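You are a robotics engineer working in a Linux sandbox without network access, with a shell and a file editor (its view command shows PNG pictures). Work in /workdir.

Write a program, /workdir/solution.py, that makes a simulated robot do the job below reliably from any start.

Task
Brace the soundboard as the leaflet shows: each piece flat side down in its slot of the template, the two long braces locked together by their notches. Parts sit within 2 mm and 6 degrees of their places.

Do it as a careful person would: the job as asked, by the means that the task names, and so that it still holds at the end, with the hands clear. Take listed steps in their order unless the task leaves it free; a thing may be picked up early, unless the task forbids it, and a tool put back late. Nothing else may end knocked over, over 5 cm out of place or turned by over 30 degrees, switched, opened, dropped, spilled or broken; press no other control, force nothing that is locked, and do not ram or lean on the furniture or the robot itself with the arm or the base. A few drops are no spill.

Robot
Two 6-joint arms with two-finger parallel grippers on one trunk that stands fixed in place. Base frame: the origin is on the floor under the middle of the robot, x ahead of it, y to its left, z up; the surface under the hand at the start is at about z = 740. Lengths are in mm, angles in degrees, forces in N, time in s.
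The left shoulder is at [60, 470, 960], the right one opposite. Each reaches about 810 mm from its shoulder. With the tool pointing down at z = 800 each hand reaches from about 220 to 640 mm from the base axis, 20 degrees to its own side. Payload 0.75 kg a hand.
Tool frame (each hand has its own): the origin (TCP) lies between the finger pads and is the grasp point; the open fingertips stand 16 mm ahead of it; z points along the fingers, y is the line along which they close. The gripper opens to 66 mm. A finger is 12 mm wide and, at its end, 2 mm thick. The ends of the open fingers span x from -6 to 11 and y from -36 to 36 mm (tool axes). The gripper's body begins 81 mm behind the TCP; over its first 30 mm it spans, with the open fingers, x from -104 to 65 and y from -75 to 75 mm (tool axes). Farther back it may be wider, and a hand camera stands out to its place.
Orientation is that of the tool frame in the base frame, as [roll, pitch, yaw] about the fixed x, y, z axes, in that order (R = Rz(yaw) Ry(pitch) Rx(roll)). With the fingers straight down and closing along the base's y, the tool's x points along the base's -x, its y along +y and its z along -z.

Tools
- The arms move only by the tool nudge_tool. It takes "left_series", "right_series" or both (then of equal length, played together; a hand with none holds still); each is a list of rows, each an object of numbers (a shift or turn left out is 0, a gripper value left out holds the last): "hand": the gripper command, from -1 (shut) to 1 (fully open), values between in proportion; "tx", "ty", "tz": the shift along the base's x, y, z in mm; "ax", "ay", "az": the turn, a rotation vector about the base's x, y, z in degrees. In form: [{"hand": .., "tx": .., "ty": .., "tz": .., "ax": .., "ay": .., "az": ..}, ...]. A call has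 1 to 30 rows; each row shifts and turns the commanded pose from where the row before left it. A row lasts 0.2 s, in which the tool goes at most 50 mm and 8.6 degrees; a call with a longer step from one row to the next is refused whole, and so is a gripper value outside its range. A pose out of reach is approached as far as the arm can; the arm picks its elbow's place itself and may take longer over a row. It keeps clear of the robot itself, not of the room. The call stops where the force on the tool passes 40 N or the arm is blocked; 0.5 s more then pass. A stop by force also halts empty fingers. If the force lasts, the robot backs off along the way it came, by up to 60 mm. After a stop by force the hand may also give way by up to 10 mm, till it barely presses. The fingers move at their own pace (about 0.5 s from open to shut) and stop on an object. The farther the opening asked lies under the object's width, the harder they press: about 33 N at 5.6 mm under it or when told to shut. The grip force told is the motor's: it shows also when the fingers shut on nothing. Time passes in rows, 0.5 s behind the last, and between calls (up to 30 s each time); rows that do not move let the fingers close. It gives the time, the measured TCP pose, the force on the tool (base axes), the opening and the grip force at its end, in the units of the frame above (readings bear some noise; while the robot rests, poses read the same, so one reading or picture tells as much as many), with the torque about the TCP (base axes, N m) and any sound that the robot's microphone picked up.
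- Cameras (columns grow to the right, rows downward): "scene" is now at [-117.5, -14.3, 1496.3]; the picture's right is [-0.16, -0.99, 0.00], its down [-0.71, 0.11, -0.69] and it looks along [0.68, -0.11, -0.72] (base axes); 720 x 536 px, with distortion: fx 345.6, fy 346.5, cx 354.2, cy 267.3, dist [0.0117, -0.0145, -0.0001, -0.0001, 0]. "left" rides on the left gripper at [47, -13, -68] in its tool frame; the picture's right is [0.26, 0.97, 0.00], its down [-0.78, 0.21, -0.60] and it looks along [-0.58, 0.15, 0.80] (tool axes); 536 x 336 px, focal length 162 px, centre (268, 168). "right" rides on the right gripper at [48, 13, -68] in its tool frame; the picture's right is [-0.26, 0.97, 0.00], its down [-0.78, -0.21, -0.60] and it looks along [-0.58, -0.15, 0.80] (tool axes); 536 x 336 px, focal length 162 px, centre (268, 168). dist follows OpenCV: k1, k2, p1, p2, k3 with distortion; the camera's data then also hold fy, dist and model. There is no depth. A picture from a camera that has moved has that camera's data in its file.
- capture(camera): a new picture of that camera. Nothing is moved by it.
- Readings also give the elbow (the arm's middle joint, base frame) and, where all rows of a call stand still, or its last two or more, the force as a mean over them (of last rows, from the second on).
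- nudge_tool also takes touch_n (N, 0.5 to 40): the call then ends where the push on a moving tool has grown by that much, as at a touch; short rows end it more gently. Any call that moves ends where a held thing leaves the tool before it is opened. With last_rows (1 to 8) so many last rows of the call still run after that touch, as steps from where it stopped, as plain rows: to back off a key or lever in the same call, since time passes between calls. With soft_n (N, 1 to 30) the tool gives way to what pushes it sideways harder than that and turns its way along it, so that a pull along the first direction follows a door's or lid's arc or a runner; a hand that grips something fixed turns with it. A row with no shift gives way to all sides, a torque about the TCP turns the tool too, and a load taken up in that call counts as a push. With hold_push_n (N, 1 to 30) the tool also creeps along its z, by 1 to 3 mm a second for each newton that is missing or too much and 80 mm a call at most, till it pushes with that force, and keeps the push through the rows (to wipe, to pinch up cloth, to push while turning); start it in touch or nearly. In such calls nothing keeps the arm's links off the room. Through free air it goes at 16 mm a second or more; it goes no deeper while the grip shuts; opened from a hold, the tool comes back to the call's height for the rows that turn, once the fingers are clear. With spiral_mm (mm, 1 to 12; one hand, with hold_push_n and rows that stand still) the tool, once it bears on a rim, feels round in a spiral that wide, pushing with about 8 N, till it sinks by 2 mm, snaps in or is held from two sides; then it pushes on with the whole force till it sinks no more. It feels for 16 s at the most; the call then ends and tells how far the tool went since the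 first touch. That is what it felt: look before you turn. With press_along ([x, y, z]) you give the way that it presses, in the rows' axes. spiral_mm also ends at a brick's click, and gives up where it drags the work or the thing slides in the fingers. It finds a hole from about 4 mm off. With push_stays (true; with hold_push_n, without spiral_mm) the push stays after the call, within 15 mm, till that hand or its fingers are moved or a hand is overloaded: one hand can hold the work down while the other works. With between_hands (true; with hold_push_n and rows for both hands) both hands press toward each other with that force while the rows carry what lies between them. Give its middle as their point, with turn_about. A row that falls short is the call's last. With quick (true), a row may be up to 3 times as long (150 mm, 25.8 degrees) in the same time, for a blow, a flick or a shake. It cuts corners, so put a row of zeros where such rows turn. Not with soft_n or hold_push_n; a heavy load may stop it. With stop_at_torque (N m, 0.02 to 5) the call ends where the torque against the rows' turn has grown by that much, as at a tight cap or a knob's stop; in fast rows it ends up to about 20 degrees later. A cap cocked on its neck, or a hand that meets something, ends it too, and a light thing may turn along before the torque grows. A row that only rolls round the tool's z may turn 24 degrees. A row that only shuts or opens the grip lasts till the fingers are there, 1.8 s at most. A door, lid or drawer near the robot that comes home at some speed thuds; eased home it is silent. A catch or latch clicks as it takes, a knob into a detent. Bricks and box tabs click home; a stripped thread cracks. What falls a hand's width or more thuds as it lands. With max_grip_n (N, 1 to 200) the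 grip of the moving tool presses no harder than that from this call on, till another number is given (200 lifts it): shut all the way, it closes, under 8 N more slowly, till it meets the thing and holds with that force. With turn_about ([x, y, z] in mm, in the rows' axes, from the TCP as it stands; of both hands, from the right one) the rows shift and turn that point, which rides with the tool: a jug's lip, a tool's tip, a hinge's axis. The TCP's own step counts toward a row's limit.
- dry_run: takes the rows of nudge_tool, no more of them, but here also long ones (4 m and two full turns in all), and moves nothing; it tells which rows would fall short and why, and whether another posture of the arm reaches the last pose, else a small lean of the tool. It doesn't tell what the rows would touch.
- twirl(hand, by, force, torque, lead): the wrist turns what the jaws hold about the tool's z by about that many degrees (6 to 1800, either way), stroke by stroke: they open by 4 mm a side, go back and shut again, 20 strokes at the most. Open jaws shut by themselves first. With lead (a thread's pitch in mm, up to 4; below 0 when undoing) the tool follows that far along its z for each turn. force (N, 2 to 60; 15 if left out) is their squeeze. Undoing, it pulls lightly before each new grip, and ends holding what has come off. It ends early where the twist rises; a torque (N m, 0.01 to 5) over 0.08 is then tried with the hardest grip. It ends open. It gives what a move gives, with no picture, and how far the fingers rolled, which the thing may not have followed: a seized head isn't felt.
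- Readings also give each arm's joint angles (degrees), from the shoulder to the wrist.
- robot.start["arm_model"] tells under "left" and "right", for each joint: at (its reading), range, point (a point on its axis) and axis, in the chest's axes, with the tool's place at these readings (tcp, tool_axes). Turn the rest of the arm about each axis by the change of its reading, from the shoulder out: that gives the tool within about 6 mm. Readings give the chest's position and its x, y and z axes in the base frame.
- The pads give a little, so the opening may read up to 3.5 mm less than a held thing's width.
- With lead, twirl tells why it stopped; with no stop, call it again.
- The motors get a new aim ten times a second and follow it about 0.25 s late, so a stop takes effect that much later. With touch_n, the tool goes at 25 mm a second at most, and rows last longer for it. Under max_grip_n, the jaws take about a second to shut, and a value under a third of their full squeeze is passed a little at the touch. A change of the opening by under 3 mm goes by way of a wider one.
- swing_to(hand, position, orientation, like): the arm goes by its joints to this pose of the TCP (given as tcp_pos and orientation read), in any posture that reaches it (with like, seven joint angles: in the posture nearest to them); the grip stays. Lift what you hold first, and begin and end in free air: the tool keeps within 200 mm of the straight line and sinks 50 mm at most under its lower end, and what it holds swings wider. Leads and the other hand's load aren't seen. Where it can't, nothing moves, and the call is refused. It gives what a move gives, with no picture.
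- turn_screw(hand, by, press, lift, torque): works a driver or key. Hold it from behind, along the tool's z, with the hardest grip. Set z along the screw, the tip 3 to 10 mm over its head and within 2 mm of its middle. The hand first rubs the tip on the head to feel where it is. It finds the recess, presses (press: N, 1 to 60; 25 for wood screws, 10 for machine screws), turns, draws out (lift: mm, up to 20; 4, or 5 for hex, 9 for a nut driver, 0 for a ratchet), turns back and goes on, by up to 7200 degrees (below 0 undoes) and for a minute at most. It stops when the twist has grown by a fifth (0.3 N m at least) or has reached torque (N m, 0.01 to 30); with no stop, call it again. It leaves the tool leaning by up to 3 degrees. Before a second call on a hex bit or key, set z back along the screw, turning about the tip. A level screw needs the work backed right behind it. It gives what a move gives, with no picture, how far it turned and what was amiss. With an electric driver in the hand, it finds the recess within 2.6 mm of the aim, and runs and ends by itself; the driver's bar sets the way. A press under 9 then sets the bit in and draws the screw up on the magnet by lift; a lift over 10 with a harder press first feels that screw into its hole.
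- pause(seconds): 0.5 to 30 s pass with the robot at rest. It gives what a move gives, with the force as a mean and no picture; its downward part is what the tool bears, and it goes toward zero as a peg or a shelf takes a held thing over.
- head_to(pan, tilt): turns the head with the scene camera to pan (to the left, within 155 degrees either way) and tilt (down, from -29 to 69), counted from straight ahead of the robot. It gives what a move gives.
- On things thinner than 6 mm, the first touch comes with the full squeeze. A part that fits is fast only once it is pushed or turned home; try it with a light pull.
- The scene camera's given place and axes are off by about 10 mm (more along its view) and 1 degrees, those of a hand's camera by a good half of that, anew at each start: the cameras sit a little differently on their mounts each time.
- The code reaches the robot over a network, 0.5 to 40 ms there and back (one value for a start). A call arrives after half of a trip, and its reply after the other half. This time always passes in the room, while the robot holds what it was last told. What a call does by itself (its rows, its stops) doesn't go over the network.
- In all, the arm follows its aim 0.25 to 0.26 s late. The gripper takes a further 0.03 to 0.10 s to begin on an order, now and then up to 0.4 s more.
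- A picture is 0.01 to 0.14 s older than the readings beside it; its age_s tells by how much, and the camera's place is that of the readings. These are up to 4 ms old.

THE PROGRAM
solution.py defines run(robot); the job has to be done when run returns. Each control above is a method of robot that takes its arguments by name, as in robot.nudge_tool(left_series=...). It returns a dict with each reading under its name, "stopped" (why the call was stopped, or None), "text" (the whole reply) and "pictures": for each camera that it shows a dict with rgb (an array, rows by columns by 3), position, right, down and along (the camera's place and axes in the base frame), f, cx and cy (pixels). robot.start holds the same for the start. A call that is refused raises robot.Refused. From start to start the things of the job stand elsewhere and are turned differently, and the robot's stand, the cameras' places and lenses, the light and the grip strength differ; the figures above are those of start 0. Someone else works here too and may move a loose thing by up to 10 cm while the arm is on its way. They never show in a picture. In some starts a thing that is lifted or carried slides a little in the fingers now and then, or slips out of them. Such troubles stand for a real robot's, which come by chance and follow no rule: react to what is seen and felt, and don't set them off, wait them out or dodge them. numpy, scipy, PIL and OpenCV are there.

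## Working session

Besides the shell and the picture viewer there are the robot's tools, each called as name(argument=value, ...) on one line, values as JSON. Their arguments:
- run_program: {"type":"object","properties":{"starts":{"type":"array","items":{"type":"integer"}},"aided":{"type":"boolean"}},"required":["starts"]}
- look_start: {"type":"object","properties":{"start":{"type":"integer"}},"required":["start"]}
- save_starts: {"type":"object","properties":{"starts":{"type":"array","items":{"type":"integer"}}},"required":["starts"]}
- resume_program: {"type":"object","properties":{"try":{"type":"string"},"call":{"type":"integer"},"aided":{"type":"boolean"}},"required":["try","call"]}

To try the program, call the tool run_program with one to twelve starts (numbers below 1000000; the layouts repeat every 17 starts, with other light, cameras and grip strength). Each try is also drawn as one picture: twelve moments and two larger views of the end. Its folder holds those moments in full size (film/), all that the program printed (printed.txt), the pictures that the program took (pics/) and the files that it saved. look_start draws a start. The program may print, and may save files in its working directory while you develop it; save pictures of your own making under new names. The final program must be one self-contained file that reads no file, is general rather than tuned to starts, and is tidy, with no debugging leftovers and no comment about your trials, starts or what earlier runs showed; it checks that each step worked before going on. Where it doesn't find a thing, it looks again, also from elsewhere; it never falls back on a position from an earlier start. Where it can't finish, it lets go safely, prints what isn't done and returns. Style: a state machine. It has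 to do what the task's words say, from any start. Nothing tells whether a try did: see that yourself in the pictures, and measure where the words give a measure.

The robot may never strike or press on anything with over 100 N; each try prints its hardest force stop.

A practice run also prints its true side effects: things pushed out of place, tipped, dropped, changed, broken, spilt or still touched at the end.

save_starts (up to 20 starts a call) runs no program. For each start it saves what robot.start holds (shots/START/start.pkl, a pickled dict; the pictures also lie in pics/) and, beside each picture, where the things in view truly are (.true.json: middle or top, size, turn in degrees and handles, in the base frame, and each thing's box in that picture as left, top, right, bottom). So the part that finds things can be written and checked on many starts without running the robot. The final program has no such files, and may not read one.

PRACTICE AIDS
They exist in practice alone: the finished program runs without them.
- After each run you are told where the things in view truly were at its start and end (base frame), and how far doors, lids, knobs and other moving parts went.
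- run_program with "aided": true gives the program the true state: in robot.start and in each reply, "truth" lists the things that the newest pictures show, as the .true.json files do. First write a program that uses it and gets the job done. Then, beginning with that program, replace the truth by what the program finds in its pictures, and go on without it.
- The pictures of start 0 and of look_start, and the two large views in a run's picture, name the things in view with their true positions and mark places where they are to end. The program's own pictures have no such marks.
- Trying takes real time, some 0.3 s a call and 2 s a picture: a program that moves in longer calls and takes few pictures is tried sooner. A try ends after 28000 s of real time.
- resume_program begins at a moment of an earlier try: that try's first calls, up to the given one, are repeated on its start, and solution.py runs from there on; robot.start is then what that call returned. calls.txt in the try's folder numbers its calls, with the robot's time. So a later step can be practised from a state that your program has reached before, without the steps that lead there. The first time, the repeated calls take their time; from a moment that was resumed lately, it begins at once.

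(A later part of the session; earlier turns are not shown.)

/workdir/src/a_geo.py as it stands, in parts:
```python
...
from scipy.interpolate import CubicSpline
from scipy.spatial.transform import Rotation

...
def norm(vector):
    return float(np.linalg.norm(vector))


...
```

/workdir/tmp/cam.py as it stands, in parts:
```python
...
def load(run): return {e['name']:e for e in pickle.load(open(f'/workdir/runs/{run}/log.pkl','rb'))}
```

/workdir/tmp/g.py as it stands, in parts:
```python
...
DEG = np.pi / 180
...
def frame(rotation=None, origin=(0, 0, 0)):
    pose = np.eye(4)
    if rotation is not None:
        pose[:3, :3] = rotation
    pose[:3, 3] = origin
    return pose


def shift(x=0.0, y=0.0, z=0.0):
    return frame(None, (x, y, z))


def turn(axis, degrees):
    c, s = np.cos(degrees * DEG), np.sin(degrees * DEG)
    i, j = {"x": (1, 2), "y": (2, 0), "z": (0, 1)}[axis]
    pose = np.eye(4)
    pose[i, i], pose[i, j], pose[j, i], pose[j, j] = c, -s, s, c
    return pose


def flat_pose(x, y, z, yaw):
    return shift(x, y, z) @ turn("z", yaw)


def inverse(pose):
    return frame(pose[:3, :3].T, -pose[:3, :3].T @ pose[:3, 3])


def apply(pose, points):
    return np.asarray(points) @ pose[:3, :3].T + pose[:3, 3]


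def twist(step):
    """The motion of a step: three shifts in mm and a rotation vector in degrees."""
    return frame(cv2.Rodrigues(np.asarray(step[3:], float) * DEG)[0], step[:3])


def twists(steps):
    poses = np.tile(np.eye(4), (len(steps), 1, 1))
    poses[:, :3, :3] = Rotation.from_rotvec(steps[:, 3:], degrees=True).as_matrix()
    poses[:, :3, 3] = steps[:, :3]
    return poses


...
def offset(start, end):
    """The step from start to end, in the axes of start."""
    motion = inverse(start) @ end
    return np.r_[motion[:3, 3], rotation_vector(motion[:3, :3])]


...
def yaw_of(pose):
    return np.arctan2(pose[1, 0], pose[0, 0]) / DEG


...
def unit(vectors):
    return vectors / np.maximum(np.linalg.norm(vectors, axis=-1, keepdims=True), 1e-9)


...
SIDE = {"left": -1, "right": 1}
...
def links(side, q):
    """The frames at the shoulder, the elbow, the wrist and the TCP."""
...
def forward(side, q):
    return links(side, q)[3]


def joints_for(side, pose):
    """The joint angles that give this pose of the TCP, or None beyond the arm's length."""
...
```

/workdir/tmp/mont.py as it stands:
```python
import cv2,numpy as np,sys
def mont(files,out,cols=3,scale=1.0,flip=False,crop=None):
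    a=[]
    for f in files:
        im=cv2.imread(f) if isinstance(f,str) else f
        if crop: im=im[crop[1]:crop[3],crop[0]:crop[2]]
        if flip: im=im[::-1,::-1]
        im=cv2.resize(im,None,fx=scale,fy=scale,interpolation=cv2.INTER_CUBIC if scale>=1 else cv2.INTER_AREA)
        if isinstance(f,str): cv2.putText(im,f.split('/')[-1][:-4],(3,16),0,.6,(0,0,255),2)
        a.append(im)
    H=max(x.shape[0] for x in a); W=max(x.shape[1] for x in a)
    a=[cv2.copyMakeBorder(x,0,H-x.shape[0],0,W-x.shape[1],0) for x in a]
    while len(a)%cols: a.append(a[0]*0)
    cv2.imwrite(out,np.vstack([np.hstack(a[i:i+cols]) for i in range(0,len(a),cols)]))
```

View /workdir/tmp/v.png

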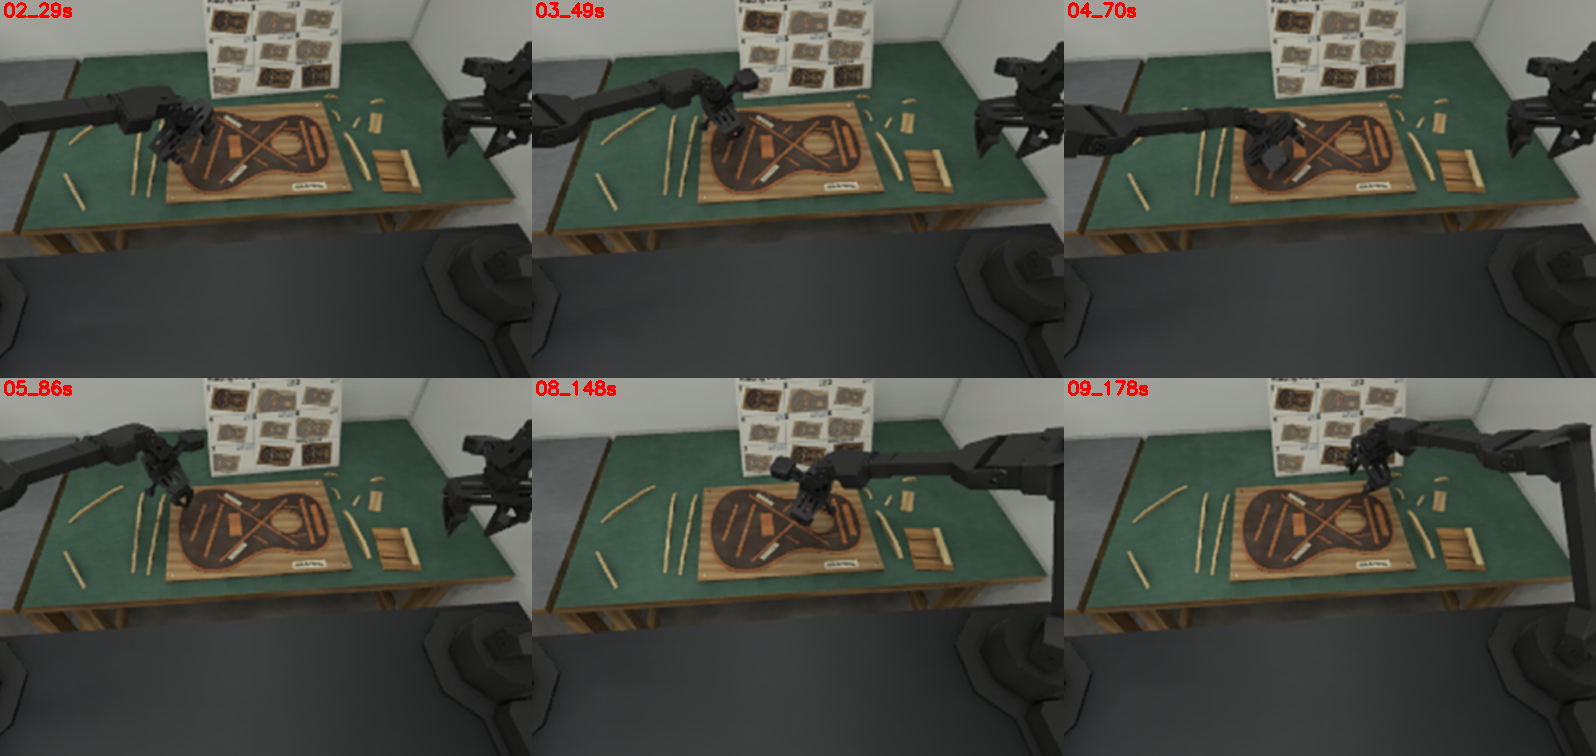

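```bash
cd /workdir; cat > src/c_view.py <<'E'
# ----------------------------------------------------------------------------
# Pictures, and fitting a pose to edges in them
# ----------------------------------------------------------------------------

def given_pose(picture):
    axes = np.array([picture["right"], picture["down"], picture["along"]], float).T
    return frame(Rotation.from_matrix(axes).as_matrix(), picture["position"])


def sample(image, pixels):
    """The image's values at any array of (column, row) places."""
    places = (pixels - 0.5).astype(np.float32).reshape(-1, 1, 2)
    parts = [cv2.remap(image, places[i:i + 30000], None, cv2.INTER_LINEAR, borderMode=cv2.BORDER_REPLICATE)
             for i in range(0, len(places), 30000)]
    shape = pixels.shape[:-1] + image.shape[2:]
    return np.concatenate(parts).reshape(shape) if parts else np.zeros(shape, np.float32)


def blurred(image, sigma):
    return cv2.GaussianBlur(image.astype(np.float32), (0, 0), sigma)


def ramp(values, low, high):
    return np.clip((values - low) / (high - low), 0, 1)


class View:
    """A picture with its lens, its camera's pose and how sure that pose is."""

    def __init__(self, camera, picture, pose, spread, gains=(1, 1, 1)):
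        self.camera = camera
        self.pose = pose
        self.spread = spread
        self.focal = np.array([picture["f"], picture.get("fy", picture["f"])])
        self.centre = np.array([picture["cx"], picture["cy"]])
        self.dist = np.array(picture.get("dist", np.zeros(5)), float)
        self.raw = np.asarray(picture["rgb"], np.float32)[..., :3]
        self.size = np.array(self.raw.shape[1::-1])
        self.hidden = np.zeros(self.raw.shape[:2], np.float32)
        self.located = False
        self.balance(gains)

    def balance(self, gains):
        self.gains = np.array(gains, np.float32)
        self.rgb = blurred(self.raw * self.gains, 0.6)

    @property
    def eye(self):
        return self.pose[:3, 3]

    def lens(self, local):
        flat = local[..., :2] / np.maximum(local[..., 2:], 1e-3)
        if self.dist.any():
            r2 = np.minimum((flat ** 2).sum(-1, keepdims=True), 2.5)
            flat = flat * (1 + r2 * (self.dist[0] + r2 * (self.dist[1] + r2 * self.dist[4])))
        return np.clip(flat * self.focal + self.centre, -5000, 5000)

    def project(self, points, pose=None):
        return self.lens(apply(inverse(self.pose if pose is None else pose), points))

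    def inside(self, pixels, margin=3):
        return ((pixels > margin) & (pixels < self.size - margin)).all(-1)

    def sees(self, pixels, margin=3):
        return self.inside(pixels, margin) & (sample(self.hidden, pixels) < 0.3)

    def from_above(self, image, area, height, cell):
        """The image laid out on a level plane; rows run along x and columns along y."""
        xs, ys = np.arange(area[0], area[1], cell), np.arange(area[2], area[3], cell)
        pixels = self.project(np.stack(np.broadcast_arrays(xs[:, None], ys[None], height), -1))
        return (sample(image, pixels).T * self.inside(pixels, 1).T).T.astype(np.float32)

    def normals(self, points, tangents, across):
        """Pixels of edge points, the edges' normals there, and pixels per mm along across."""
        pixels = self.project(points)
        along = unit(self.project(points + 0.05 * tangents) - pixels)
        normals = np.stack([along[:, 1], -along[:, 0]], -1)
        scale = ((self.project(points + 0.05 * across) - pixels) * normals).sum(1) / 0.05
        return pixels, normals * np.where(scale < 0, -1, 1)[:, None], abs(scale)


def strongest_step(rise, places, reach):
    """The place and height of the best peak in each row of rise; near ones are preferred."""
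    rows = np.arange(len(rise))
    peak = np.zeros(rise.shape, bool)
    peak[:, 1:-1] = (rise[:, 1:-1] >= rise[:, :-2]) & (rise[:, 1:-1] > rise[:, 2:])
    best = np.argmax(rise * peak * (1 - 0.4 * (places / reach) ** 2), 1)
    height = (rise * peak)[rows, best]
    weight = np.maximum(rise - 0.6 * height[:, None], 0) * (abs(places - places[best][:, None]) < 1.1)
    return (weight * places).sum(1) / np.maximum(weight.sum(1), 1e-6), height


def jacobian(function, x, step=1e-3):
    value = function(x)
    return value, np.stack([(function(x + step * axis) - value) / step for axis in np.eye(len(x))], -1)


def robust_fit(misses, x, prior, noise, rounds=3):
    """Gauss-Newton on misses(x) with outliers damped; prior is the information of x about 0."""
    for _ in range(rounds):
        value, slope = jacobian(misses, x)
        weight = 1 / (1 + (value / noise) ** 2) ** 2 / noise ** 2
        information = (slope.T * weight) @ slope + prior
        x = x - np.linalg.solve(information, slope.T @ (weight * value) + prior @ x)
    return x, np.linalg.inv(information)


def anneal(score, spread, blurs, seed=0, count=400):
    """Search for the step with the best score(steps, blur), from wide to narrow."""
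    random = np.random.default_rng(seed)
    mean, scatter = np.zeros(len(spread)), spread
    information = np.linalg.inv(spread)
    for blur in blurs:
        steps = random.multivariate_normal(mean, scatter, count, method="eigh")
        steps[0] = mean
        merit = score(steps, blur) - 0.002 * np.einsum("ni,ij,nj->n", steps, information, steps)
        best = steps[np.argsort(-merit)[:count // 12]]
        mean, scatter = best.mean(0), 0.9 * np.cov(best.T) + 0.3 * scatter
    return mean


def spread_of(*sigmas):
    return np.diag(np.array(sigmas, float) ** 2)


E
cat > src/d_template.py <<'E'
# ----------------------------------------------------------------------------
# The template. Its frame lies on the floor of the slots where the long braces
# cross; x runs to the neck.
# ----------------------------------------------------------------------------

BENCH_Z = 740.0
BOARD_Z = 755.0
FLOOR_Z = 758.0
SLOT_DEPTH = 2.8
BOARD_BOX = (-258.0, 208.0, -165.0, 165.0)
NOTCH_AT = 26.0
SOUND_HOLE = (70.0, 43.85)
OUTLINE = (202.0, 203.2, 201.4, 191.7, 172.3, 147.2, 119.7, 98.2, 95.0,
           108.1, 134.6, 164.7, 188.3, 204.0, 213.6, 216.4, 214.8, 213.4)
OUTLINE_ANGLES = (0, 13.21, 22.97, 31.17, 38.35, 45.28, 53.32, 66.88, 83.93,
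                  99.46, 111.34, 120.0, 127.98, 136.2, 144.96, 155.11, 168.48, 180)

# name: kind of piece, x, y, turn, length, width; in the leaflet's order
SLOTS = {
    "bridge plate": ("bridge plate", -75.1, 0.0, 90, 85.1, 33.1),
    "notched long brace": ("notched long brace", -18.45, -18.45, 45, 293.5, 8.9),
    "lapped long brace": ("lapped long brace", -18.45, 18.45, -45, 293.5, 8.9),
    "long tone bar": ("long tone bar", -134.0, -13.0, 74, 197.5, 8.9),
    "short tone bar": ("short tone bar", -177.7, 17.0, 74, 141.6, 8.9),
    "far lower finger brace": ("finger brace", -11.0, 59.0, 45, 45.3, 7.9),
    "near lower finger brace": ("finger brace", -11.0, -59.0, -45, 45.3, 7.9),
    "far upper finger brace": ("finger brace", 93.0, 53.0, 0, 45.3, 7.9),
    "near upper finger brace": ("finger brace", 93.0, -53.0, 0, 45.3, 7.9),
    "flat neck brace": ("flat neck brace", 157.0, 0.0, 90, 121.1, 19.0),
    "thick cross bar": ("thick cross bar", 128.0, 0.0, 90, 171.3, 11.9),
}
ORANGE = np.array([160.0, 95.0, 55.0])


def slot_pose(name):
    return flat_pose(*SLOTS[name][1:3], 0, SLOTS[name][3])


def outline(count):
    """Points round the template's edge, and the outward normals there."""
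    curve = CubicSpline(np.array(OUTLINE_ANGLES) * DEG, OUTLINE, bc_type="clamped")
    angle = np.linspace(-np.pi, np.pi, count, endpoint=False)
    radius, slope = curve(abs(angle))[:, None], (curve(abs(angle), 1) * np.sign(angle))[:, None]
    out = np.c_[np.cos(angle), np.sin(angle), 0 * angle]
    round_ = np.c_[-np.sin(angle), np.cos(angle), 0 * angle]
    return radius * out - [20, 0, 0], unit(radius * out - slope * round_)


def template_edges():
    """Points where dark meets orange, the normals into the orange, its width, and the slots' names."""
    parts = [(*outline(360), 6.0, "")]
    angle = np.linspace(0, 2 * np.pi, 80, endpoint=False)
    ring = np.c_[np.cos(angle), np.sin(angle), 0 * angle]
    parts.append((ring * SOUND_HOLE[1] + [SOUND_HOLE[0], 0, 0], -ring, 4.0, ""))
    for name, (_, _, _, _, length, width) in SLOTS.items():
        pose = slot_pose(name)
        along = np.linspace(2.5 - length / 2, length / 2 - 2.5, int(length / 4))
        if "long brace" in name:
            along = along[abs(along - NOTCH_AT) > 8]
        across = np.linspace(2.5 - width / 2, width / 2 - 2.5, max(3, int(width / 3)))
        for sign in (1, -1):
            for x, y, axis, room in ((along, sign * width / 2, 1, width), (sign * length / 2, across, 0, length)):
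                points = apply(pose, np.stack(np.broadcast_arrays(x, y, 0.0), -1))
                parts.append((points, np.tile(-sign * pose[:3, axis], (len(points), 1)), room, name))
    return (np.vstack([p[0] for p in parts]), np.vstack([p[1] for p in parts]),
            np.concatenate([[p[2]] * len(p[0]) for p in parts]),
            np.concatenate([[p[3]] * len(p[0]) for p in parts]))


def orangeness(rgb):
    red, green = rgb[..., 0], rgb[..., 1]
    return ramp((red - green) / (red + 25), 0.19, 0.30) * ramp(red, 50, 85)


class Template:
    """The template's place on the bench; it also tells where a camera truly is."""

    def __init__(self, pose):
        self.pose = pose
        points, normals, self.room, self.names = template_edges()
        self.points, self.normals = apply(pose, points), normals @ pose[:3, :3].T
        self.filled = set()

    @classmethod
    def search(cls, view):
        """Find the template in a picture of the whole bench; None where it doesn't show."""
        cell, area, half = 4.0, (0, 1100, -800, 800), 68
        seen = view.from_above(view.rgb, area, FLOOR_Z, cell)
        seen = blurred(np.dstack([seen[..., 0] - seen[..., 1], 0.4 * seen[..., 0]]), 0.8)
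        best = (0.0, None)
        for yaw in range(0, 360, 4):
            sketch = cls.sketch(yaw, cell, half)
            match = cv2.matchTemplate(seen, sketch, cv2.TM_CCOEFF_NORMED)
            _, value, _, (column, row) = cv2.minMaxLoc(match)
            if value > best[0]:
                best = value, flat_pose(area[0] + (row + half) * cell, area[2] + (column + half) * cell,
                                        FLOOR_Z, yaw)
        if best[0] < 0.25:
            return None
        template, given = cls(best[1]), view.pose
        view.spread = spread_of(10, 10, 10, 1.5, 1.5, 1.5)
        if not template.locate(view):
            return None
        pose = given @ inverse(view.pose) @ template.pose
        template = cls(flat_pose(pose[0, 3], pose[1, 3], FLOOR_Z, yaw_of(pose)))
        view.pose = template.pose @ inverse(pose) @ given
        return template

    @staticmethod
    def sketch(yaw, cell, half):
        image = np.full((2 * half + 1, 2 * half + 1, 2), (-25, 22), np.float32)

        def fill(points, colour):
            corners = apply(turn("z", yaw), points)[:, 1::-1] / cell + half
            cv2.fillPoly(image, [np.int32(corners * 16)], colour, shift=4)

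        x0, x1, y0, y1 = BOARD_BOX
        fill(np.array([[x0, y0, 0], [x1, y0, 0], [x1, y1, 0], [x0, y1, 0]]), (30, 60))
        points, normals = outline(60)
        fill(points + 5 * normals, (55, 60))
        fill(points - 2 * normals, (12, 26))
        angle = np.linspace(0, 2 * np.pi, 20)
        fill(np.c_[np.cos(angle), np.sin(angle), 0 * angle] * SOUND_HOLE[1] + [SOUND_HOLE[0], 0, 0], (30, 60))
        for name, (*_, length, width) in SLOTS.items():
            box = np.array([[-1, -1, 0], [1, -1, 0], [1, 1, 0], [-1, 1, 0]]) * [length / 2, width / 2 - 2, 0]
            fill(apply(slot_pose(name), box), (55, 60))
        return blurred(image, 0.8)

    def slot(self, name):
        return self.pose @ slot_pose(name)

    def open_edges(self):
        return ~np.isin(self.names, list(self.filled))

    def match(self, view, reach):
        """The edge points that are found, where, the normals, and how many ought to show."""
        towards = ((view.eye - self.points) * self.normals).sum(1)
        points = self.points + np.outer(towards < 0, [0, 0, SLOT_DEPTH])
        pixels, normals, scale = view.normals(points, np.cross(self.normals, [0, 0, 1]), self.normals)
        showing = (self.room - SLOT_DEPTH * abs(towards) / max(view.eye[2] - FLOOR_Z, 1)) * scale
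        keep = self.open_edges() & (showing > (1.5 if view.camera == "scene" else 3)) & view.sees(pixels)
        points, pixels, normals = points[keep], pixels[keep], normals[keep]
        places = np.arange(-reach - 1.5, reach + 1.51, 0.25)
        rgb = sample(view.rgb, pixels[:, None] + places[:, None] * normals[:, None])
        rise = rgb[:, 8:-4, 0] - rgb[:, 4:-8, 0]
        if view.camera != "scene":
            rise = rise * (orangeness(rgb[:, 12:]) > 0.1)
        place, height = strongest_step(rise, places[6:-6], reach)
        found = height > 7
        return points[found], (pixels + place[:, None] * normals)[found], normals[found], len(points)

    def coarse_step(self, view, start, spread, seed):
        keep = np.flatnonzero(self.open_edges())[::3]
        bright = apply(inverse(start), self.points[keep] + 3 * self.normals[keep])
        dark = apply(inverse(start), self.points[keep] - 7 * self.normals[keep])
        orange = orangeness(view.rgb) * (1 - view.hidden)
        count = max(view.sees(view.lens(bright)).sum(), 20)

        def score(steps, blur):
            poses, image = twists(steps), np.pad(blurred(orange, blur)[1:-1, 1:-1], 1)
            sums = [sample(image, view.lens((points - poses[:, None, :3, 3]) @ poses[:, :3, :3])).sum(1)
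                    for points in (bright, dark)]
            return (sums[0] - sums[1]) / count

        blurs = np.array([5, 5, 4, 4, 3, 3, 2, 2, 1.5, 1.5, 1]) * (0.4 if view.camera == "scene" else 1)
        return anneal(score, spread, blurs, seed)

    def locate(self, view, attempts=3):
        """Correct the view's pose by the template's edges; False where too little of them shows."""
        start, spread = view.pose, view.spread
        prior, best = np.linalg.inv(spread), None
        if self.match(view, 2)[3] < 30:
            return False
        for attempt in range(attempts + 1):
            step = self.coarse_step(view, start, spread, attempt) if attempt else np.zeros(6)
            for reach in (6, 4, 2.5, 2, 1.5):
                view.pose = start @ twist(step)
                points, pixels, normals, showing = self.match(view, reach)

                def misses(x):
                    return ((view.project(points, start @ twist(x)) - pixels) * normals).sum(1)

                step, scatter = robust_fit(misses, step, prior, reach / 3)
            hits = int((abs(misses(step)) < 0.5).sum())
            if step @ prior @ step < 60 and (best is None or hits > best[0]):
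                best = hits, hits / max(showing, 1), step, scatter
            if best and best[1] > 0.75 and best[0] > 60:
                break
        view.quality = best[:2] if best else (0, 0)
        if not best or best[0] < 30 or best[1] < 0.45:
            view.pose = start
            return False
        view.pose, view.spread, view.located = start @ twist(best[2]), best[3], True
        return True

    def gains(self, view):
        """The gains that give the slots' floor its known colour in this view."""
        keep = self.open_edges() & (self.room > 7)
        pixels = view.project(self.points[keep] + 4 * self.normals[keep])
        colours = sample(view.raw, pixels[view.sees(pixels)])
        if len(colours) < 40:
            return None
        red = colours[:, 0] / np.maximum(colours[:, 1], 1)
        return ORANGE / np.median(colours[red >= np.median(red)], 0)


E
cd tmp; cat > dev.py <<'E'
import glob,pickle,sys,time,json
exec(''.join(open(f).read() for f in sorted(glob.glob('/workdir/src/*.py'))))
np.set_printoptions(suppress=True,linewidth=170,precision=2)
def read(r,h): return frame(Rotation.from_euler('xyz',r[h+'_orientation'],degrees=True).as_matrix(),r[h+'_tcp_pos'])
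def blackmask(v):
    g=blurred(v.raw,1); m=((g.max(2)<48)&(g[...,0]<1.2*g[...,1]+1)&(g[...,1]<1.2*g[...,0]+1)).astype(np.uint8)
    m=cv2.morphologyEx(m,cv2.MORPH_OPEN,np.ones((5,5))); return cv2.dilate(m,np.ones((5,5))).astype(np.float32)
E
cat > t1.py <<'E'
from dev import *
TP={}
for s in range(17):
    d=pickle.load(open(f'../shots/{s}/start.pkl','rb')); p=d['pictures']['scene']; t0=time.time()
    v=View('scene',p,given_pose(p),None); v.hidden=blackmask(v); T=Template.search(v)
    if T is None: print(s,'none',getattr(v,'quality',0)); continue
    TP[s]=T.pose
    o=[]
    for c in SIDE:
        p=d['pictures'][c]; w=View(c,p,given_pose(p),spread_of(10,10,10,3,3,3)); w.hidden=blackmask(w); ok=T.locate(w)
        o+=[ok,np.round(getattr(w,'quality',0),2),ORANGE/T.gains(w) if ok and T.gains(w) is not None else None]
    print(s,T.pose[:2,3].round(),round(yaw_of(T.pose),1),np.round(v.quality,2),ORANGE/T.gains(v),*o,round(time.time()-t0,1))
for c in SIDE:
    M=np.array([offset(read(d,c),given_pose(d['pictures'][c])) for d in [pickle.load(open(f'../shots/{s}/start.pkl','rb')) for s in range(17)]]); print(M.mean(0),M.std(0))
pickle.dump(TP,open('TP.pkl','wb'))
E
python3 t1.py
```

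```text
0 [ 505. -125.] -90.8 [867.     0.95] [139.25  95.04  64.63] True [543.     0.94] [172.14 111.82  73.46] True [443.     0.97] [141.72  92.17  59.39] 2.1
1 [ 450. -166.] -90.3 [619.     0.88] [139.04  91.69  62.58] True [430.     0.86] [172.72 107.5   68.42] True [499.     0.98] [142.43  94.88  62.92] 2.4
2 [ 485. -112.] -89.8 [921.     0.97] [164.96 103.72  65.3 ] True [605.     0.97] [171.82 107.4   66.1 ] True [364.     0.98] [135.69  88.34  54.52] 1.7
3 [ 503. -101.] -89.8 [852.     0.96] [133.74  89.55  61.03] True [569.     0.96] [182.53 113.35  72.42] True [442.     0.99] [155.59  98.18  65.22] 1.8
4 [ 502. -137.] -90.4 [827.     0.95] [119.05  82.41  57.02] True [485.     0.89] [183.46 125.68  84.95] True [515.     0.98] [119.22  78.65  51.89] 1.9
5 [ 511. -131.] -89.7 [865.     0.96] [156.71 111.83  77.45] True [252.     0.88] [186.51 136.55  97.36] True [413.     0.92] [146.19 103.7   71.94] 2.1
6 [554. -21.] -90.6 [773.     0.95] [154.93 106.82  71.6 ] True [277.     0.96] [210.03 135.24  84.58] True [117.     0.93] [197.46 121.62  73.16] 1.4
7 [ 456. -124.] -90.6 [755.     0.93] [131.88  86.43  59.81] True [467.     0.92] [169.23 117.49  85.44] True [359.     0.89] [143.54  87.5   58.44] 1.8
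8 [537. -23.] -90.1 [770.     0.96] [115.17  77.26  52.58] True [255.     0.89] [140.86  95.44  65.99] True [251.     0.95] [140.87  96.45  65.8 ] 1.9
9 [503. -72.] -90.2 [810.     0.94] [146.32  99.88  70.93] True [490.     0.88] [188.45 124.66  84.51] True [372.     0.92] [143.17  90.16  60.25] 2.0
10 [ 501. -119.] -91.0 [824.     0.95] [166.42 110.28  74.16] True [269.     0.98] [194.72 130.51  88.98] True [211.     0.71] [197.51 126.89  85.75] 2.8
11 [ 533. -120.] -90.9 [423.     0.88] [139.26 101.2   72.03] True [123.     0.97] [194.41 134.97  94.05] True [259.     0.97] [157.64 109.89  75.88] 2.3
12 [556.  -2.] -89.8 [781.     0.95] [128.82  86.14  58.75] True [202.    0.8] [159.83 107.63  75.08] True [410.     0.98] [156.63 102.8   68.43] 2.5
13 [ 507. -122.] -89.8 [885.     0.98] [145.87  99.64  70.25] True [493.     0.96] [181.62 117.19  77.91] True [302.     0.97] [142.72  90.94  58.36] 1.9
14 [563. -72.] -90.4 [700.     0.89] [128.58  83.49  56.23] True [105.     0.98] [149.88  94.94  62.87] True [224.     0.93] [135.15  82.49  51.36] 1.7
15 [548. -63.] -89.4 [788.     0.94] [138.25  95.15  68.69] True [250.     0.96] [161.78 107.69  76.43] True [218.     0.94] [144.15 100.51  72.77] 1.7
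16 [ 498. -132.] -90.6 [786.     0.95] [110.39  75.8   54.81] True [243.     0.93] [135.83  93.38  67.11] True [226.    0.9] [106.59  70.93  48.34] 1.7
[ 47.72 -12.58 -68.16 -31.13 -23.97  72.44] [1.52 1.34 0.43 0.06 0.06 0.06]
[ 47.43  12.58 -66.94 -25.67 -33.37 100.8 ] [0.19 0.18 0.24 0.07 0.07 0.06]
```

```bash
cd /workdir/tmp; cat > t2.py <<'E'
from dev import *
D={}
for s in (0,4,13):
    L=pickle.load(open(f'../runs/006_start{s}/log.pkl','rb')); P=[e for e in L if e['tag']=='pic']
    p=P[0]['pic']; v=View('scene',p,given_pose(p),None); v.hidden=blackmask(v); T=Template.search(v); out=[]
    for i,e in enumerate(L):
        if e['tag']!='pic' or e['h']=='scene': continue
        p=e['pic']; c=e['h']; w=View(c,p,given_pose(p),spread_of(12,12,12,3,3,3)); w.hidden=blackmask(w); ok=T.locate(w)
        if ok: out.append(dict(h=c,q=joints_for(c,read(e['state'],c)),qc=L[i-1]['qc'],cam=w.pose,cov=w.spread,given=given_pose(p),pic=p,tag=L[i-1]['tag'],n=w.quality,F=e['state'][c+'_mean force']))
        else: print('fail',s,i,getattr(w,'quality',0))
    D[s]=(T.pose,out); print(s,len(out),np.array([o['n'][1] for o in out]).min())
pickle.dump(D,open('D.pkl','wb'))
E
python3 t2.py; cat > t3.py <<'E'
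from dev import *
from scipy.optimize import least_squares
D=pickle.load(open('D.pkl','rb'))
MOUNT={'left':twist([47.7,-12.6,-68,-31.13,-23.97,72.44]),'right':twist([47.5,12.6,-67,-25.67,-33.37,100.8])}
def torques(h,q):
    u,e,w,t=links(h,q); m=[((u[:3,3]+e[:3,3])/2,.8),((e[:3,3]+w[:3,3])/2,.9),((w[:3,3]+t[:3,3])/2,1.0)]
    s=SIDE[h]; J=[(u[:3,3],u[:3,1],0),(e[:3,3],e[:3,1],1),(w[:3,3],e[:3,0]*s,2),(w[:3,3],w[:3,1],2)]
    return np.array([0]+[sum(np.cross(p-o,[0,0,-9.81*mm])@a for p,mm in m[k:])/1000 for o,a,k in J]+[0])
def model(h,o,x):
    q=o['q']; lead=np.sign(o['qc']-q-[0,-1.3,-.5,0,0,0])
    return shift(*x[:3])@forward(h,q+x[3:9]+x[15:21]*torques(h,q)+x[21:27]*lead+x[27:33]*q/100)@MOUNT[h]@twist(x[9:15])
for s,(T,out) in D.items():
  for h in SIDE:
    O=[o for o in out if o['h']==h]
    for name,sg in (('offs',[1e-4]*18),('+sag',[1]*6+[1e-4]*12),('+back',[1]*12+[1e-4]*6),('+gain',[1]*18)):
        sig=np.r_[10,10,4,[3]*6,[4]*3,[.6]*3,sg]
        f=lambda x:np.r_[np.concatenate([offset(model(h,o,x*sig),o['cam'])/[.5,.5,.5,.15,.15,.15] for o in O]),x]
        x=least_squares(f,np.zeros(33),method='lm').x; r=f(x)[:-33].reshape(-1,6)*[.5,.5,.5,.15,.15,.15]; x=x*sig
        print(s,h,name,r.std(0))
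    print('   ',x[:3],x[3:9],x[9:15],'\n   ',x[15:21],x[21:27],x[27:])
E
python3 t3.py
```

```text
0 38 0.8115183246073299
4 38 0.8495821727019499
13 38 0.8446601941747572
0 left offs [0.72 0.77 0.54 0.21 0.17 0.13]
0 left +sag [0.68 0.75 0.51 0.2  0.16 0.15]
0 left +back [0.59 0.74 0.51 0.21 0.17 0.14]
0 left +gain [0.59 0.73 0.51 0.21 0.17 0.14]
    [ 6.86 -5.21  2.39] [ 0.97 -0.6   1.15 -1.06 -0.67  2.97] [-1.91 -3.92 -2.09  0.18 -0.12 -0.19] 
    [ 0.    0.05 -0.26  0.36  0.17  0.  ] [ 0.04  0.   -0.    0.02  0.01 -0.04] [-0.02 -0.12 -0.27 -0.17 -0.25 -0.05]
0 right offs [0.34 0.49 0.48 0.1  0.07 0.05]
0 right +sag [0.34 0.5  0.43 0.11 0.07 0.05]
0 right +back [0.33 0.46 0.41 0.11 0.07 0.04]
0 right +gain [0.33 0.48 0.36 0.11 0.07 0.04]
    [ 3.13 -6.37  3.56] [-1.57 -0.34  0.03  2.74  0.62 -3.1 ] [-1.19 -0.5   2.   -0.31  0.35  0.13] 
    [ 0.    0.02  0.05 -0.14  0.06  0.  ] [ 0.02 -0.01  0.02  0.01 -0.03  0.01] [ 0.22 -0.5  -0.07 -0.01 -0.04  0.02]
4 left offs [0.6  0.64 0.37 0.16 0.14 0.07]
4 left +sag [0.56 0.57 0.39 0.16 0.13 0.09]
4 left +back [0.53 0.57 0.38 0.16 0.13 0.09]
4 left +gain [0.5  0.55 0.36 0.15 0.12 0.08]
    [  9.8  -19.21   4.4 ] [ 0.04 -1.24  1.74  0.12  0.82 -0.93] [ 3.9   3.8  -5.03 -0.14 -0.11 -0.13] 
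    [ 0.    0.15 -0.39  0.2   1.07  0.  ] [-0.02 -0.    0.02 -0.    0.01  0.02] [ 0.09 -0.61  0.12 -0.36  0.78 -0.09]
4 right offs [0.23 0.34 0.31 0.1  0.1  0.07]
4 right +sag [0.23 0.35 0.31 0.1  0.1  0.06]
4 right +back [0.23 0.34 0.29 0.1  0.1  0.06]
4 right +gain [0.23 0.35 0.29 0.1  0.09 0.06]
    [ -3.12 -16.93   1.74] [-0.46  0.01  0.16 -0.38 -0.07  5.18] [-1.62 -4.25  3.07 -0.56 -0.4   0.  ] 
    [ 0.    0.   -0.03 -0.08 -0.14  0.  ] [ 0.   -0.    0.01  0.01 -0.02 -0.01] [ 0.08 -0.16 -0.22  0.04 -0.18 -0.01]
13 left offs [0.67 0.56 0.45 0.13 0.11 0.09]
13 left +sag [0.54 0.46 0.35 0.12 0.12 0.1 ]
13 left +back [0.51 0.46 0.35 0.12 0.11 0.11]
13 left +gain [0.48 0.46 0.31 0.12 0.11 0.11]
    [ 2.58 -6.19  2.45] [-1.59 -0.41  1.11  3.36  0.21  0.04] [ 1.13 -2.82 -8.1  -0.58 -0.46 -0.37] 
    [ 0.   -0.01 -0.37  0.58  0.56  0.  ] [-0.02  0.01 -0.   -0.    0.01 -0.03] [ 0.32  0.8   0.11  0.13 -0.07 -0.06]
13 right offs [0.61 1.24 0.46 0.4  0.16 0.08]
13 right +sag [0.6  1.21 0.45 0.4  0.16 0.08]
13 right +back [0.59 1.2  0.44 0.39 0.16 0.06]
13 right +gain [0.6  1.14 0.44 0.39 0.14 0.06]
    [ 1.33 -7.13  1.68] [-0.11 -0.39  2.58  0.12 -1.73 -3.54] [-7.27  0.44  5.26  0.16 -0.3  -0.23] 
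    [ 0.    0.08 -0.34 -0.09  0.08  0.  ] [ 0.    0.03  0.01  0.   -0.06 -0.  ] [ 0.45 -1.52 -1.18 -0.14 -0.5  -0.01]
```

```bash
cd /workdir/tmp; cat > t4.py <<'E'
from dev import *
from scipy.optimize import least_squares
D=pickle.load(open('D.pkl','rb'))
MOUNT={'left':twist([47.7,-12.6,-68,-31.13,-23.97,72.44]),'right':twist([47.5,12.6,-67,-25.67,-33.37,100.8])}
for s,(T,out) in D.items():
  L=[e for e in pickle.load(open(f'../runs/006_start{s}/log.pkl','rb')) if e['tag']=='pic'][1:]
  for o,e in zip(out,L): o['qj']=np.delete(e['state'][o['h']+'_joint angles'],2); o['qg']=joints_for(o['h'],o['given']@inverse(MOUNT[o['h']]))
  for h in SIDE:
    O=[o for o in out if o['h']==h]
    for key in ('q','qj','qg'):
        sig=np.r_[10,10,4,[3]*6,[4]*3,[.6]*3]
        model=lambda o,x: shift(*x[:3])@forward(h,o[key]+x[3:9])@MOUNT[h]@twist(x[9:15])
        f=lambda x:np.r_[np.concatenate([offset(model(o,x*sig),o['cam'])/[.5,.5,.5,.15,.15,.15] for o in O]),x]
        x=least_squares(f,np.zeros(15),loss='soft_l1').x; r=f(x)[:-15].reshape(-1,6)*[.5,.5,.5,.15,.15,.15]; x=x*sig
        print(s,h,key,1.48*np.median(abs(r),0),x[:3])
    if s==13 and h=='right':
        for o,rr in zip(O,r):
            if abs(rr).max()>1: print(rr,np.sqrt(np.diag(o['cov'])),o['n'])
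    if s==0 and h=='left':
        for o in O[::3]: print(o['q'].round(),offset(forward(h,o['q']),o['given'])[:3],offset(forward(h,o['qj']),o['given'])[:3],np.sqrt(np.diag(o['cov'])))
E
python3 t4.py
```

```text
0 left q [0.6  0.47 0.37 0.1  0.21 0.1 ] [ 6.95 -4.48  4.02]
0 left qj [0.64 0.42 0.47 0.09 0.16 0.12] [ 6.4  -4.78  3.95]
0 left qg [0.59 0.52 0.38 0.11 0.2  0.1 ] [ 8.71 -4.24  3.27]
[ 40.  39.  75.   6.  56. -37.] [ 47.7  -14.72 -68.49] [ 47.69 -14.61 -69.21] [0.6  0.44 0.16 0.1  0.13 0.07]
[52. 32. 84. 16. 34. -8.] [ 48.49 -14.31 -68.55] [ 48.38 -14.53 -69.21] [0.2  0.44 0.17 0.09 0.04 0.08]
[ 58.  31.  82. -15.  47. 107.] [ 48.83 -11.93 -68.85] [ 48.72 -11.66 -69.47] [0.44 0.37 0.19 0.09 0.1  0.05]
[55. 46. 61. -3. 61. 60.] [ 49.67 -12.6  -68.57] [ 49.55 -12.72 -69.33] [0.14 0.16 0.08 0.05 0.03 0.03]
[ 46.  37.  82. -13.  47. -54.] [ 46.32 -14.21 -68.93] [ 46.38 -14.54 -69.46] [0.47 0.2  0.14 0.06 0.1  0.05]
[54. 43. 68. -5. 39. -4.] [ 48.08 -14.59 -68.74] [ 48.06 -14.4  -69.36] [0.18 0.26 0.14 0.08 0.04 0.05]
[ 44.  51.  50.   0.  78. -51.] [ 46.73 -14.68 -68.34] [ 46.88 -14.81 -68.6 ] [0.46 0.27 0.12 0.07 0.1  0.05]
0 right q [0.3  0.4  0.43 0.05 0.07 0.04] [ 3.   -6.46  3.36]
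0 right qj [0.42 0.36 0.39 0.08 0.07 0.06] [ 3.04 -6.19  2.6 ]
0 right qg [0.25 0.32 0.43 0.05 0.08 0.04] [ 2.78 -6.54  3.64]
4 left q [0.4  0.63 0.49 0.11 0.13 0.07] [  9.56 -19.28   5.88]
4 left qj [0.56 0.67 0.48 0.13 0.13 0.07] [ 10.21 -19.32   5.77]
4 left qg [0.46 0.61 0.34 0.08 0.11 0.06] [  8.09 -21.28   5.84]
4 right q [0.16 0.28 0.27 0.07 0.09 0.05] [ -3.4  -17.16   2.06]
4 right qj [0.18 0.4  0.2  0.06 0.07 0.05] [ -3.48 -17.12   1.96]
4 right qg [0.26 0.24 0.23 0.04 0.07 0.04] [ -3.53 -17.46   3.02]
13 left q [0.8  0.31 0.5  0.12 0.13 0.08] [ 3.28 -5.78  3.14]
13 left qj [0.73 0.44 0.34 0.09 0.09 0.12] [ 3.51 -5.75  2.59]
13 left qg [0.62 0.37 0.33 0.1  0.11 0.08] [ 4.13 -7.51  1.73]
13 right q [0.45 0.39 0.3  0.18 0.11 0.06] [-0.3  -8.    3.08]
13 right qj [0.38 0.52 0.38 0.12 0.1  0.07] [ 0.01 -7.7   2.42]
13 right qg [0.34 0.41 0.35 0.15 0.1  0.09] [-0.34 -8.05  3.52]
[ 2.67  5.4  -0.91  1.64  0.55 -0.15] [0.9  1.78 0.43 0.54 0.28 0.1 ] (174, 0.8446601941747572)
[-0.23  1.13 -0.35  0.27 -0.08 -0.16] [0.18 0.37 0.11 0.08 0.05 0.05] (432, 0.9037656903765691)
```

```bash
cd /workdir/tmp; cat > ../src/e_solid.py <<'E'
# ----------------------------------------------------------------------------
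# Convex solids: the pieces and the fingertips
# ----------------------------------------------------------------------------

class Solid:
    """A convex body with points along its edges."""

    def __init__(self, corners, spacing=2.5):
        self.corners = np.array(corners, float)
        hull = ConvexHull(self.corners)
        self.planes = np.unique(hull.equations.round(5), axis=0)
        rows = []
        for face, neighbours in enumerate(hull.neighbors):
            for vertex, other in enumerate(neighbours):
                normals = hull.equations[[face, other], :3]
                if other < face or normals[0] @ normals[1] > 0.9995:
                    continue
                start, end = self.corners[np.delete(hull.simplices[face], vertex)]
                length = norm(end - start)
                margin = min(1.5 / length, 0.35)
                for part in np.linspace(margin, 1 - margin, max(3, int(length / spacing))):
                    rows.append([start + part * (end - start), (end - start) / length, *normals])
        self.points, self.tangents, self.first, self.second = np.transpose(rows, (1, 0, 2))

    def silhouette(self, eye):
        """Which edge points lie on the outline from an eye in the body's own frame."""
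        rays = eye - self.points
        return ((rays * self.first).sum(1) > 0) != ((rays * self.second).sum(1) > 0)

    def blocks(self, eye, points, grown=0.0):
        """Whether the body lies between the eye and each point, all in its own frame."""
        gap = self.planes[:, :3] @ eye + self.planes[:, 3] - grown
        speed = (points - eye) @ self.planes[:, :3].T
        cut = -gap / np.where(abs(speed) < 1e-9, 1e-9, speed)
        enters = np.where(speed < -1e-9, cut, 0).max(1)
        leaves = np.where(speed >= -1e-9, cut, 1).min(1)
        return enters < np.minimum(leaves, 1)

    def distance(self, points):
        """About how far outside the body these points of its frame are; below 0 inside."""
        return (points @ self.planes[:, :3].T + self.planes[:, 3]).max(-1)


E
sed -i 's/^from scipy.spatial.transform import Rotation/from scipy.spatial import ConvexHull\nfrom scipy.spatial.transform import Rotation/' ../src/a_geo.py
cat > t5.py <<'E'
from dev import *
from scipy.optimize import least_squares
D=pickle.load(open('D.pkl','rb'))
MOUNT={'left':twist([47.7,-12.6,-68,-31.13,-23.97,72.44]),'right':twist([47.5,12.6,-67,-25.67,-33.37,100.8])}
V=[]; CAL={}
for s,(T,out) in D.items():
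  for h in SIDE:
    O=[o for o in out if o['h']==h]; TT=Template(T)
    print(s,h,[int(160/g[0]) for o in O[::2] for g in [TT.gains(View(h,o['pic'],o['cam'],None))] if g is not None])
    sig=np.r_[10,10,4,[3]*6,[4]*3,[.6]*3]
    model=lambda o,x: shift(*x[:3])@forward(h,o['q']+x[3:9])@MOUNT[h]@twist(x[9:15])
    f=lambda x:np.r_[np.concatenate([offset(model(o,x*sig),o['cam'])/[.5,.5,.5,.15,.15,.15] for o in O]),x]
    x=least_squares(f,np.zeros(15),loss='soft_l1').x*sig; CAL[s,h]=x
    p=dict(O[0]['pic']); p['rgb']=np.percentile([o['pic']['rgb'] for o in O],75,axis=0)
    V.append((View(h,p,MOUNT[h]@twist(x[9:]),None),66.1))
pickle.dump(CAL,open('CAL.pkl','wb'))
L={e['name']:e for e in pickle.load(open('../runs/004_start0/log.pkl','rb'))}
p=dict(L['l3']['pic']); p['rgb']=np.mean([L['l%d'%i]['pic']['rgb'] for i in range(9)],0); print(L['l3']['state']['right_opening'])
V.append((View('right',p,V[1][0].pose,None),L['l3']['state']['right_opening']))
def corners(m,w,sg):
    xa,xb,z,t,sa,sb,st,y0=m
    return np.array([[x,sg*(w/2+y0+y),zz] for zz,xs,ys in((z,(xa,xb),(0,t)),(z-22,(xa-sa,xb+sb),(0,t+st))) for x in xs for y in ys])
m=np.array([[-6,6,16,2,3,3,8,0.]]*2)
def edges(c,v):
    E=[(0,1),(0,2),(1,3),(2,3),(0,4),(1,5),(2,6),(3,7)]; uv=v.project(c); hull=list(ConvexHull(uv).vertices); out=[]
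    for a,b in E:
        if a in hull and b in hull and (hull.index(a)-hull.index(b))%len(hull) in(1,len(hull)-1): out.append((a,b))
    return out
dx=np.zeros((6,3))
for reach in (12,8,6,4,3,2,2):
    ms=[]
    for j,(v,w) in enumerate(V):
        for k,sg in enumerate((1,-1)):
            c=corners(m[k],w,sg)+dx[min(j,1) if j==6 else j]; uv=v.project(c)
            for a,b in edges(c,v):
                ln=norm(uv[a]-uv[b])
                if ln<5: continue
                ts=np.linspace(.2,.8,int(ln/2))[:,None]; px=v.project(c[a]+(c[b]-c[a])*ts); d=unit(uv[b]-uv[a]); n=np.array([d[1],-d[0]]); n*=np.sign(n@(uv[a]-uv.mean(0)))
                pl=np.arange(-reach-1,reach+1.01,.25); pr=sample(v.rgb,px[:,None]+pl[:,None]*n)[...,1]; o,hh=strongest_step(pr[:,4:]-pr[:,:-4],pl[2:-2],reach); g=hh>10
                ms.append((j,k,sg,a,b,ts[g],(px+o[:,None]*n)[g],n))
    def f(x):
        mm=x[:16].reshape(2,8); d=x[16:].reshape(6,3); r=[]
        for j,k,sg,a,b,ts,q,n in ms:
            c=corners(mm[k],V[j][1],sg)+d[min(j,1) if j==6 else j]; r.append((V[j][0].project(c[a]+(c[b]-c[a])*ts)-q)@n)
        return np.concatenate(r+[d.ravel()/1.5,(mm-[-6,6,16,2,3,3,8,0]).ravel()/np.tile([10,10,10,.5,10,10,10,2],2)])
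    o=least_squares(f,np.r_[m.ravel(),dx.ravel()],loss='cauchy',f_scale=reach/3); m=o.x[:16].reshape(2,8); dx=o.x[16:].reshape(6,3)
print(m,dx.ravel(),np.median(abs(o.fun)))
ims=[]
for j in (0,1,6,5):
    v,w=V[j]; im=cv2.resize((255*(v.raw/255)**.6).astype('uint8')[110:250,170:370,::-1],None,fx=4,fy=4,interpolation=cv2.INTER_CUBIC)
    for k,sg in enumerate((1,-1)):
        c=corners(m[k],w,sg)+dx[1 if j==6 else j]; uv=(v.project(c)-[170,110])*4
        for a,b in edges(c,v): cv2.line(im,tuple(np.int32(uv[a])),tuple(np.int32(uv[b])),(0,255*k,255),1)
    ims.append(im)
from mont import mont; mont(ims,'v.png',cols=2)
E
python3 t5.py
```

```text
0 left [150, 149, 163, 146, 150, 153, 143, 141, 151, 143]
0 right [119, 148, 165, 149, 142, 139, 131, 152, 157, 181]
4 left [151, 141, 150, 140, 137, 146, 150, 142, 150, 140]
4 right [129, 138, 149, 151, 147, 122, 111, 124, 139, 151]
13 left [151, 148, 170, 150, 144, 132, 139, 155, 153, 155]
13 right [129, 148, 153, 146, 139, 118, 114, 132, 141, 145]
0.0
[[-1.59  8.23 15.21  1.8   3.69  4.72  8.58 -0.06]
 [-5.58  4.9  22.74  1.93  4.01  5.95  5.    2.87]] [-0.59  0.03  2.52  0.55 -0.02 -0.11 -0.2  -0.01  2.82  0.72 -0.18 -0.91 -0.61  0.15  2.74  0.3  -0.31 -0.36] 0.16879310528087757
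```

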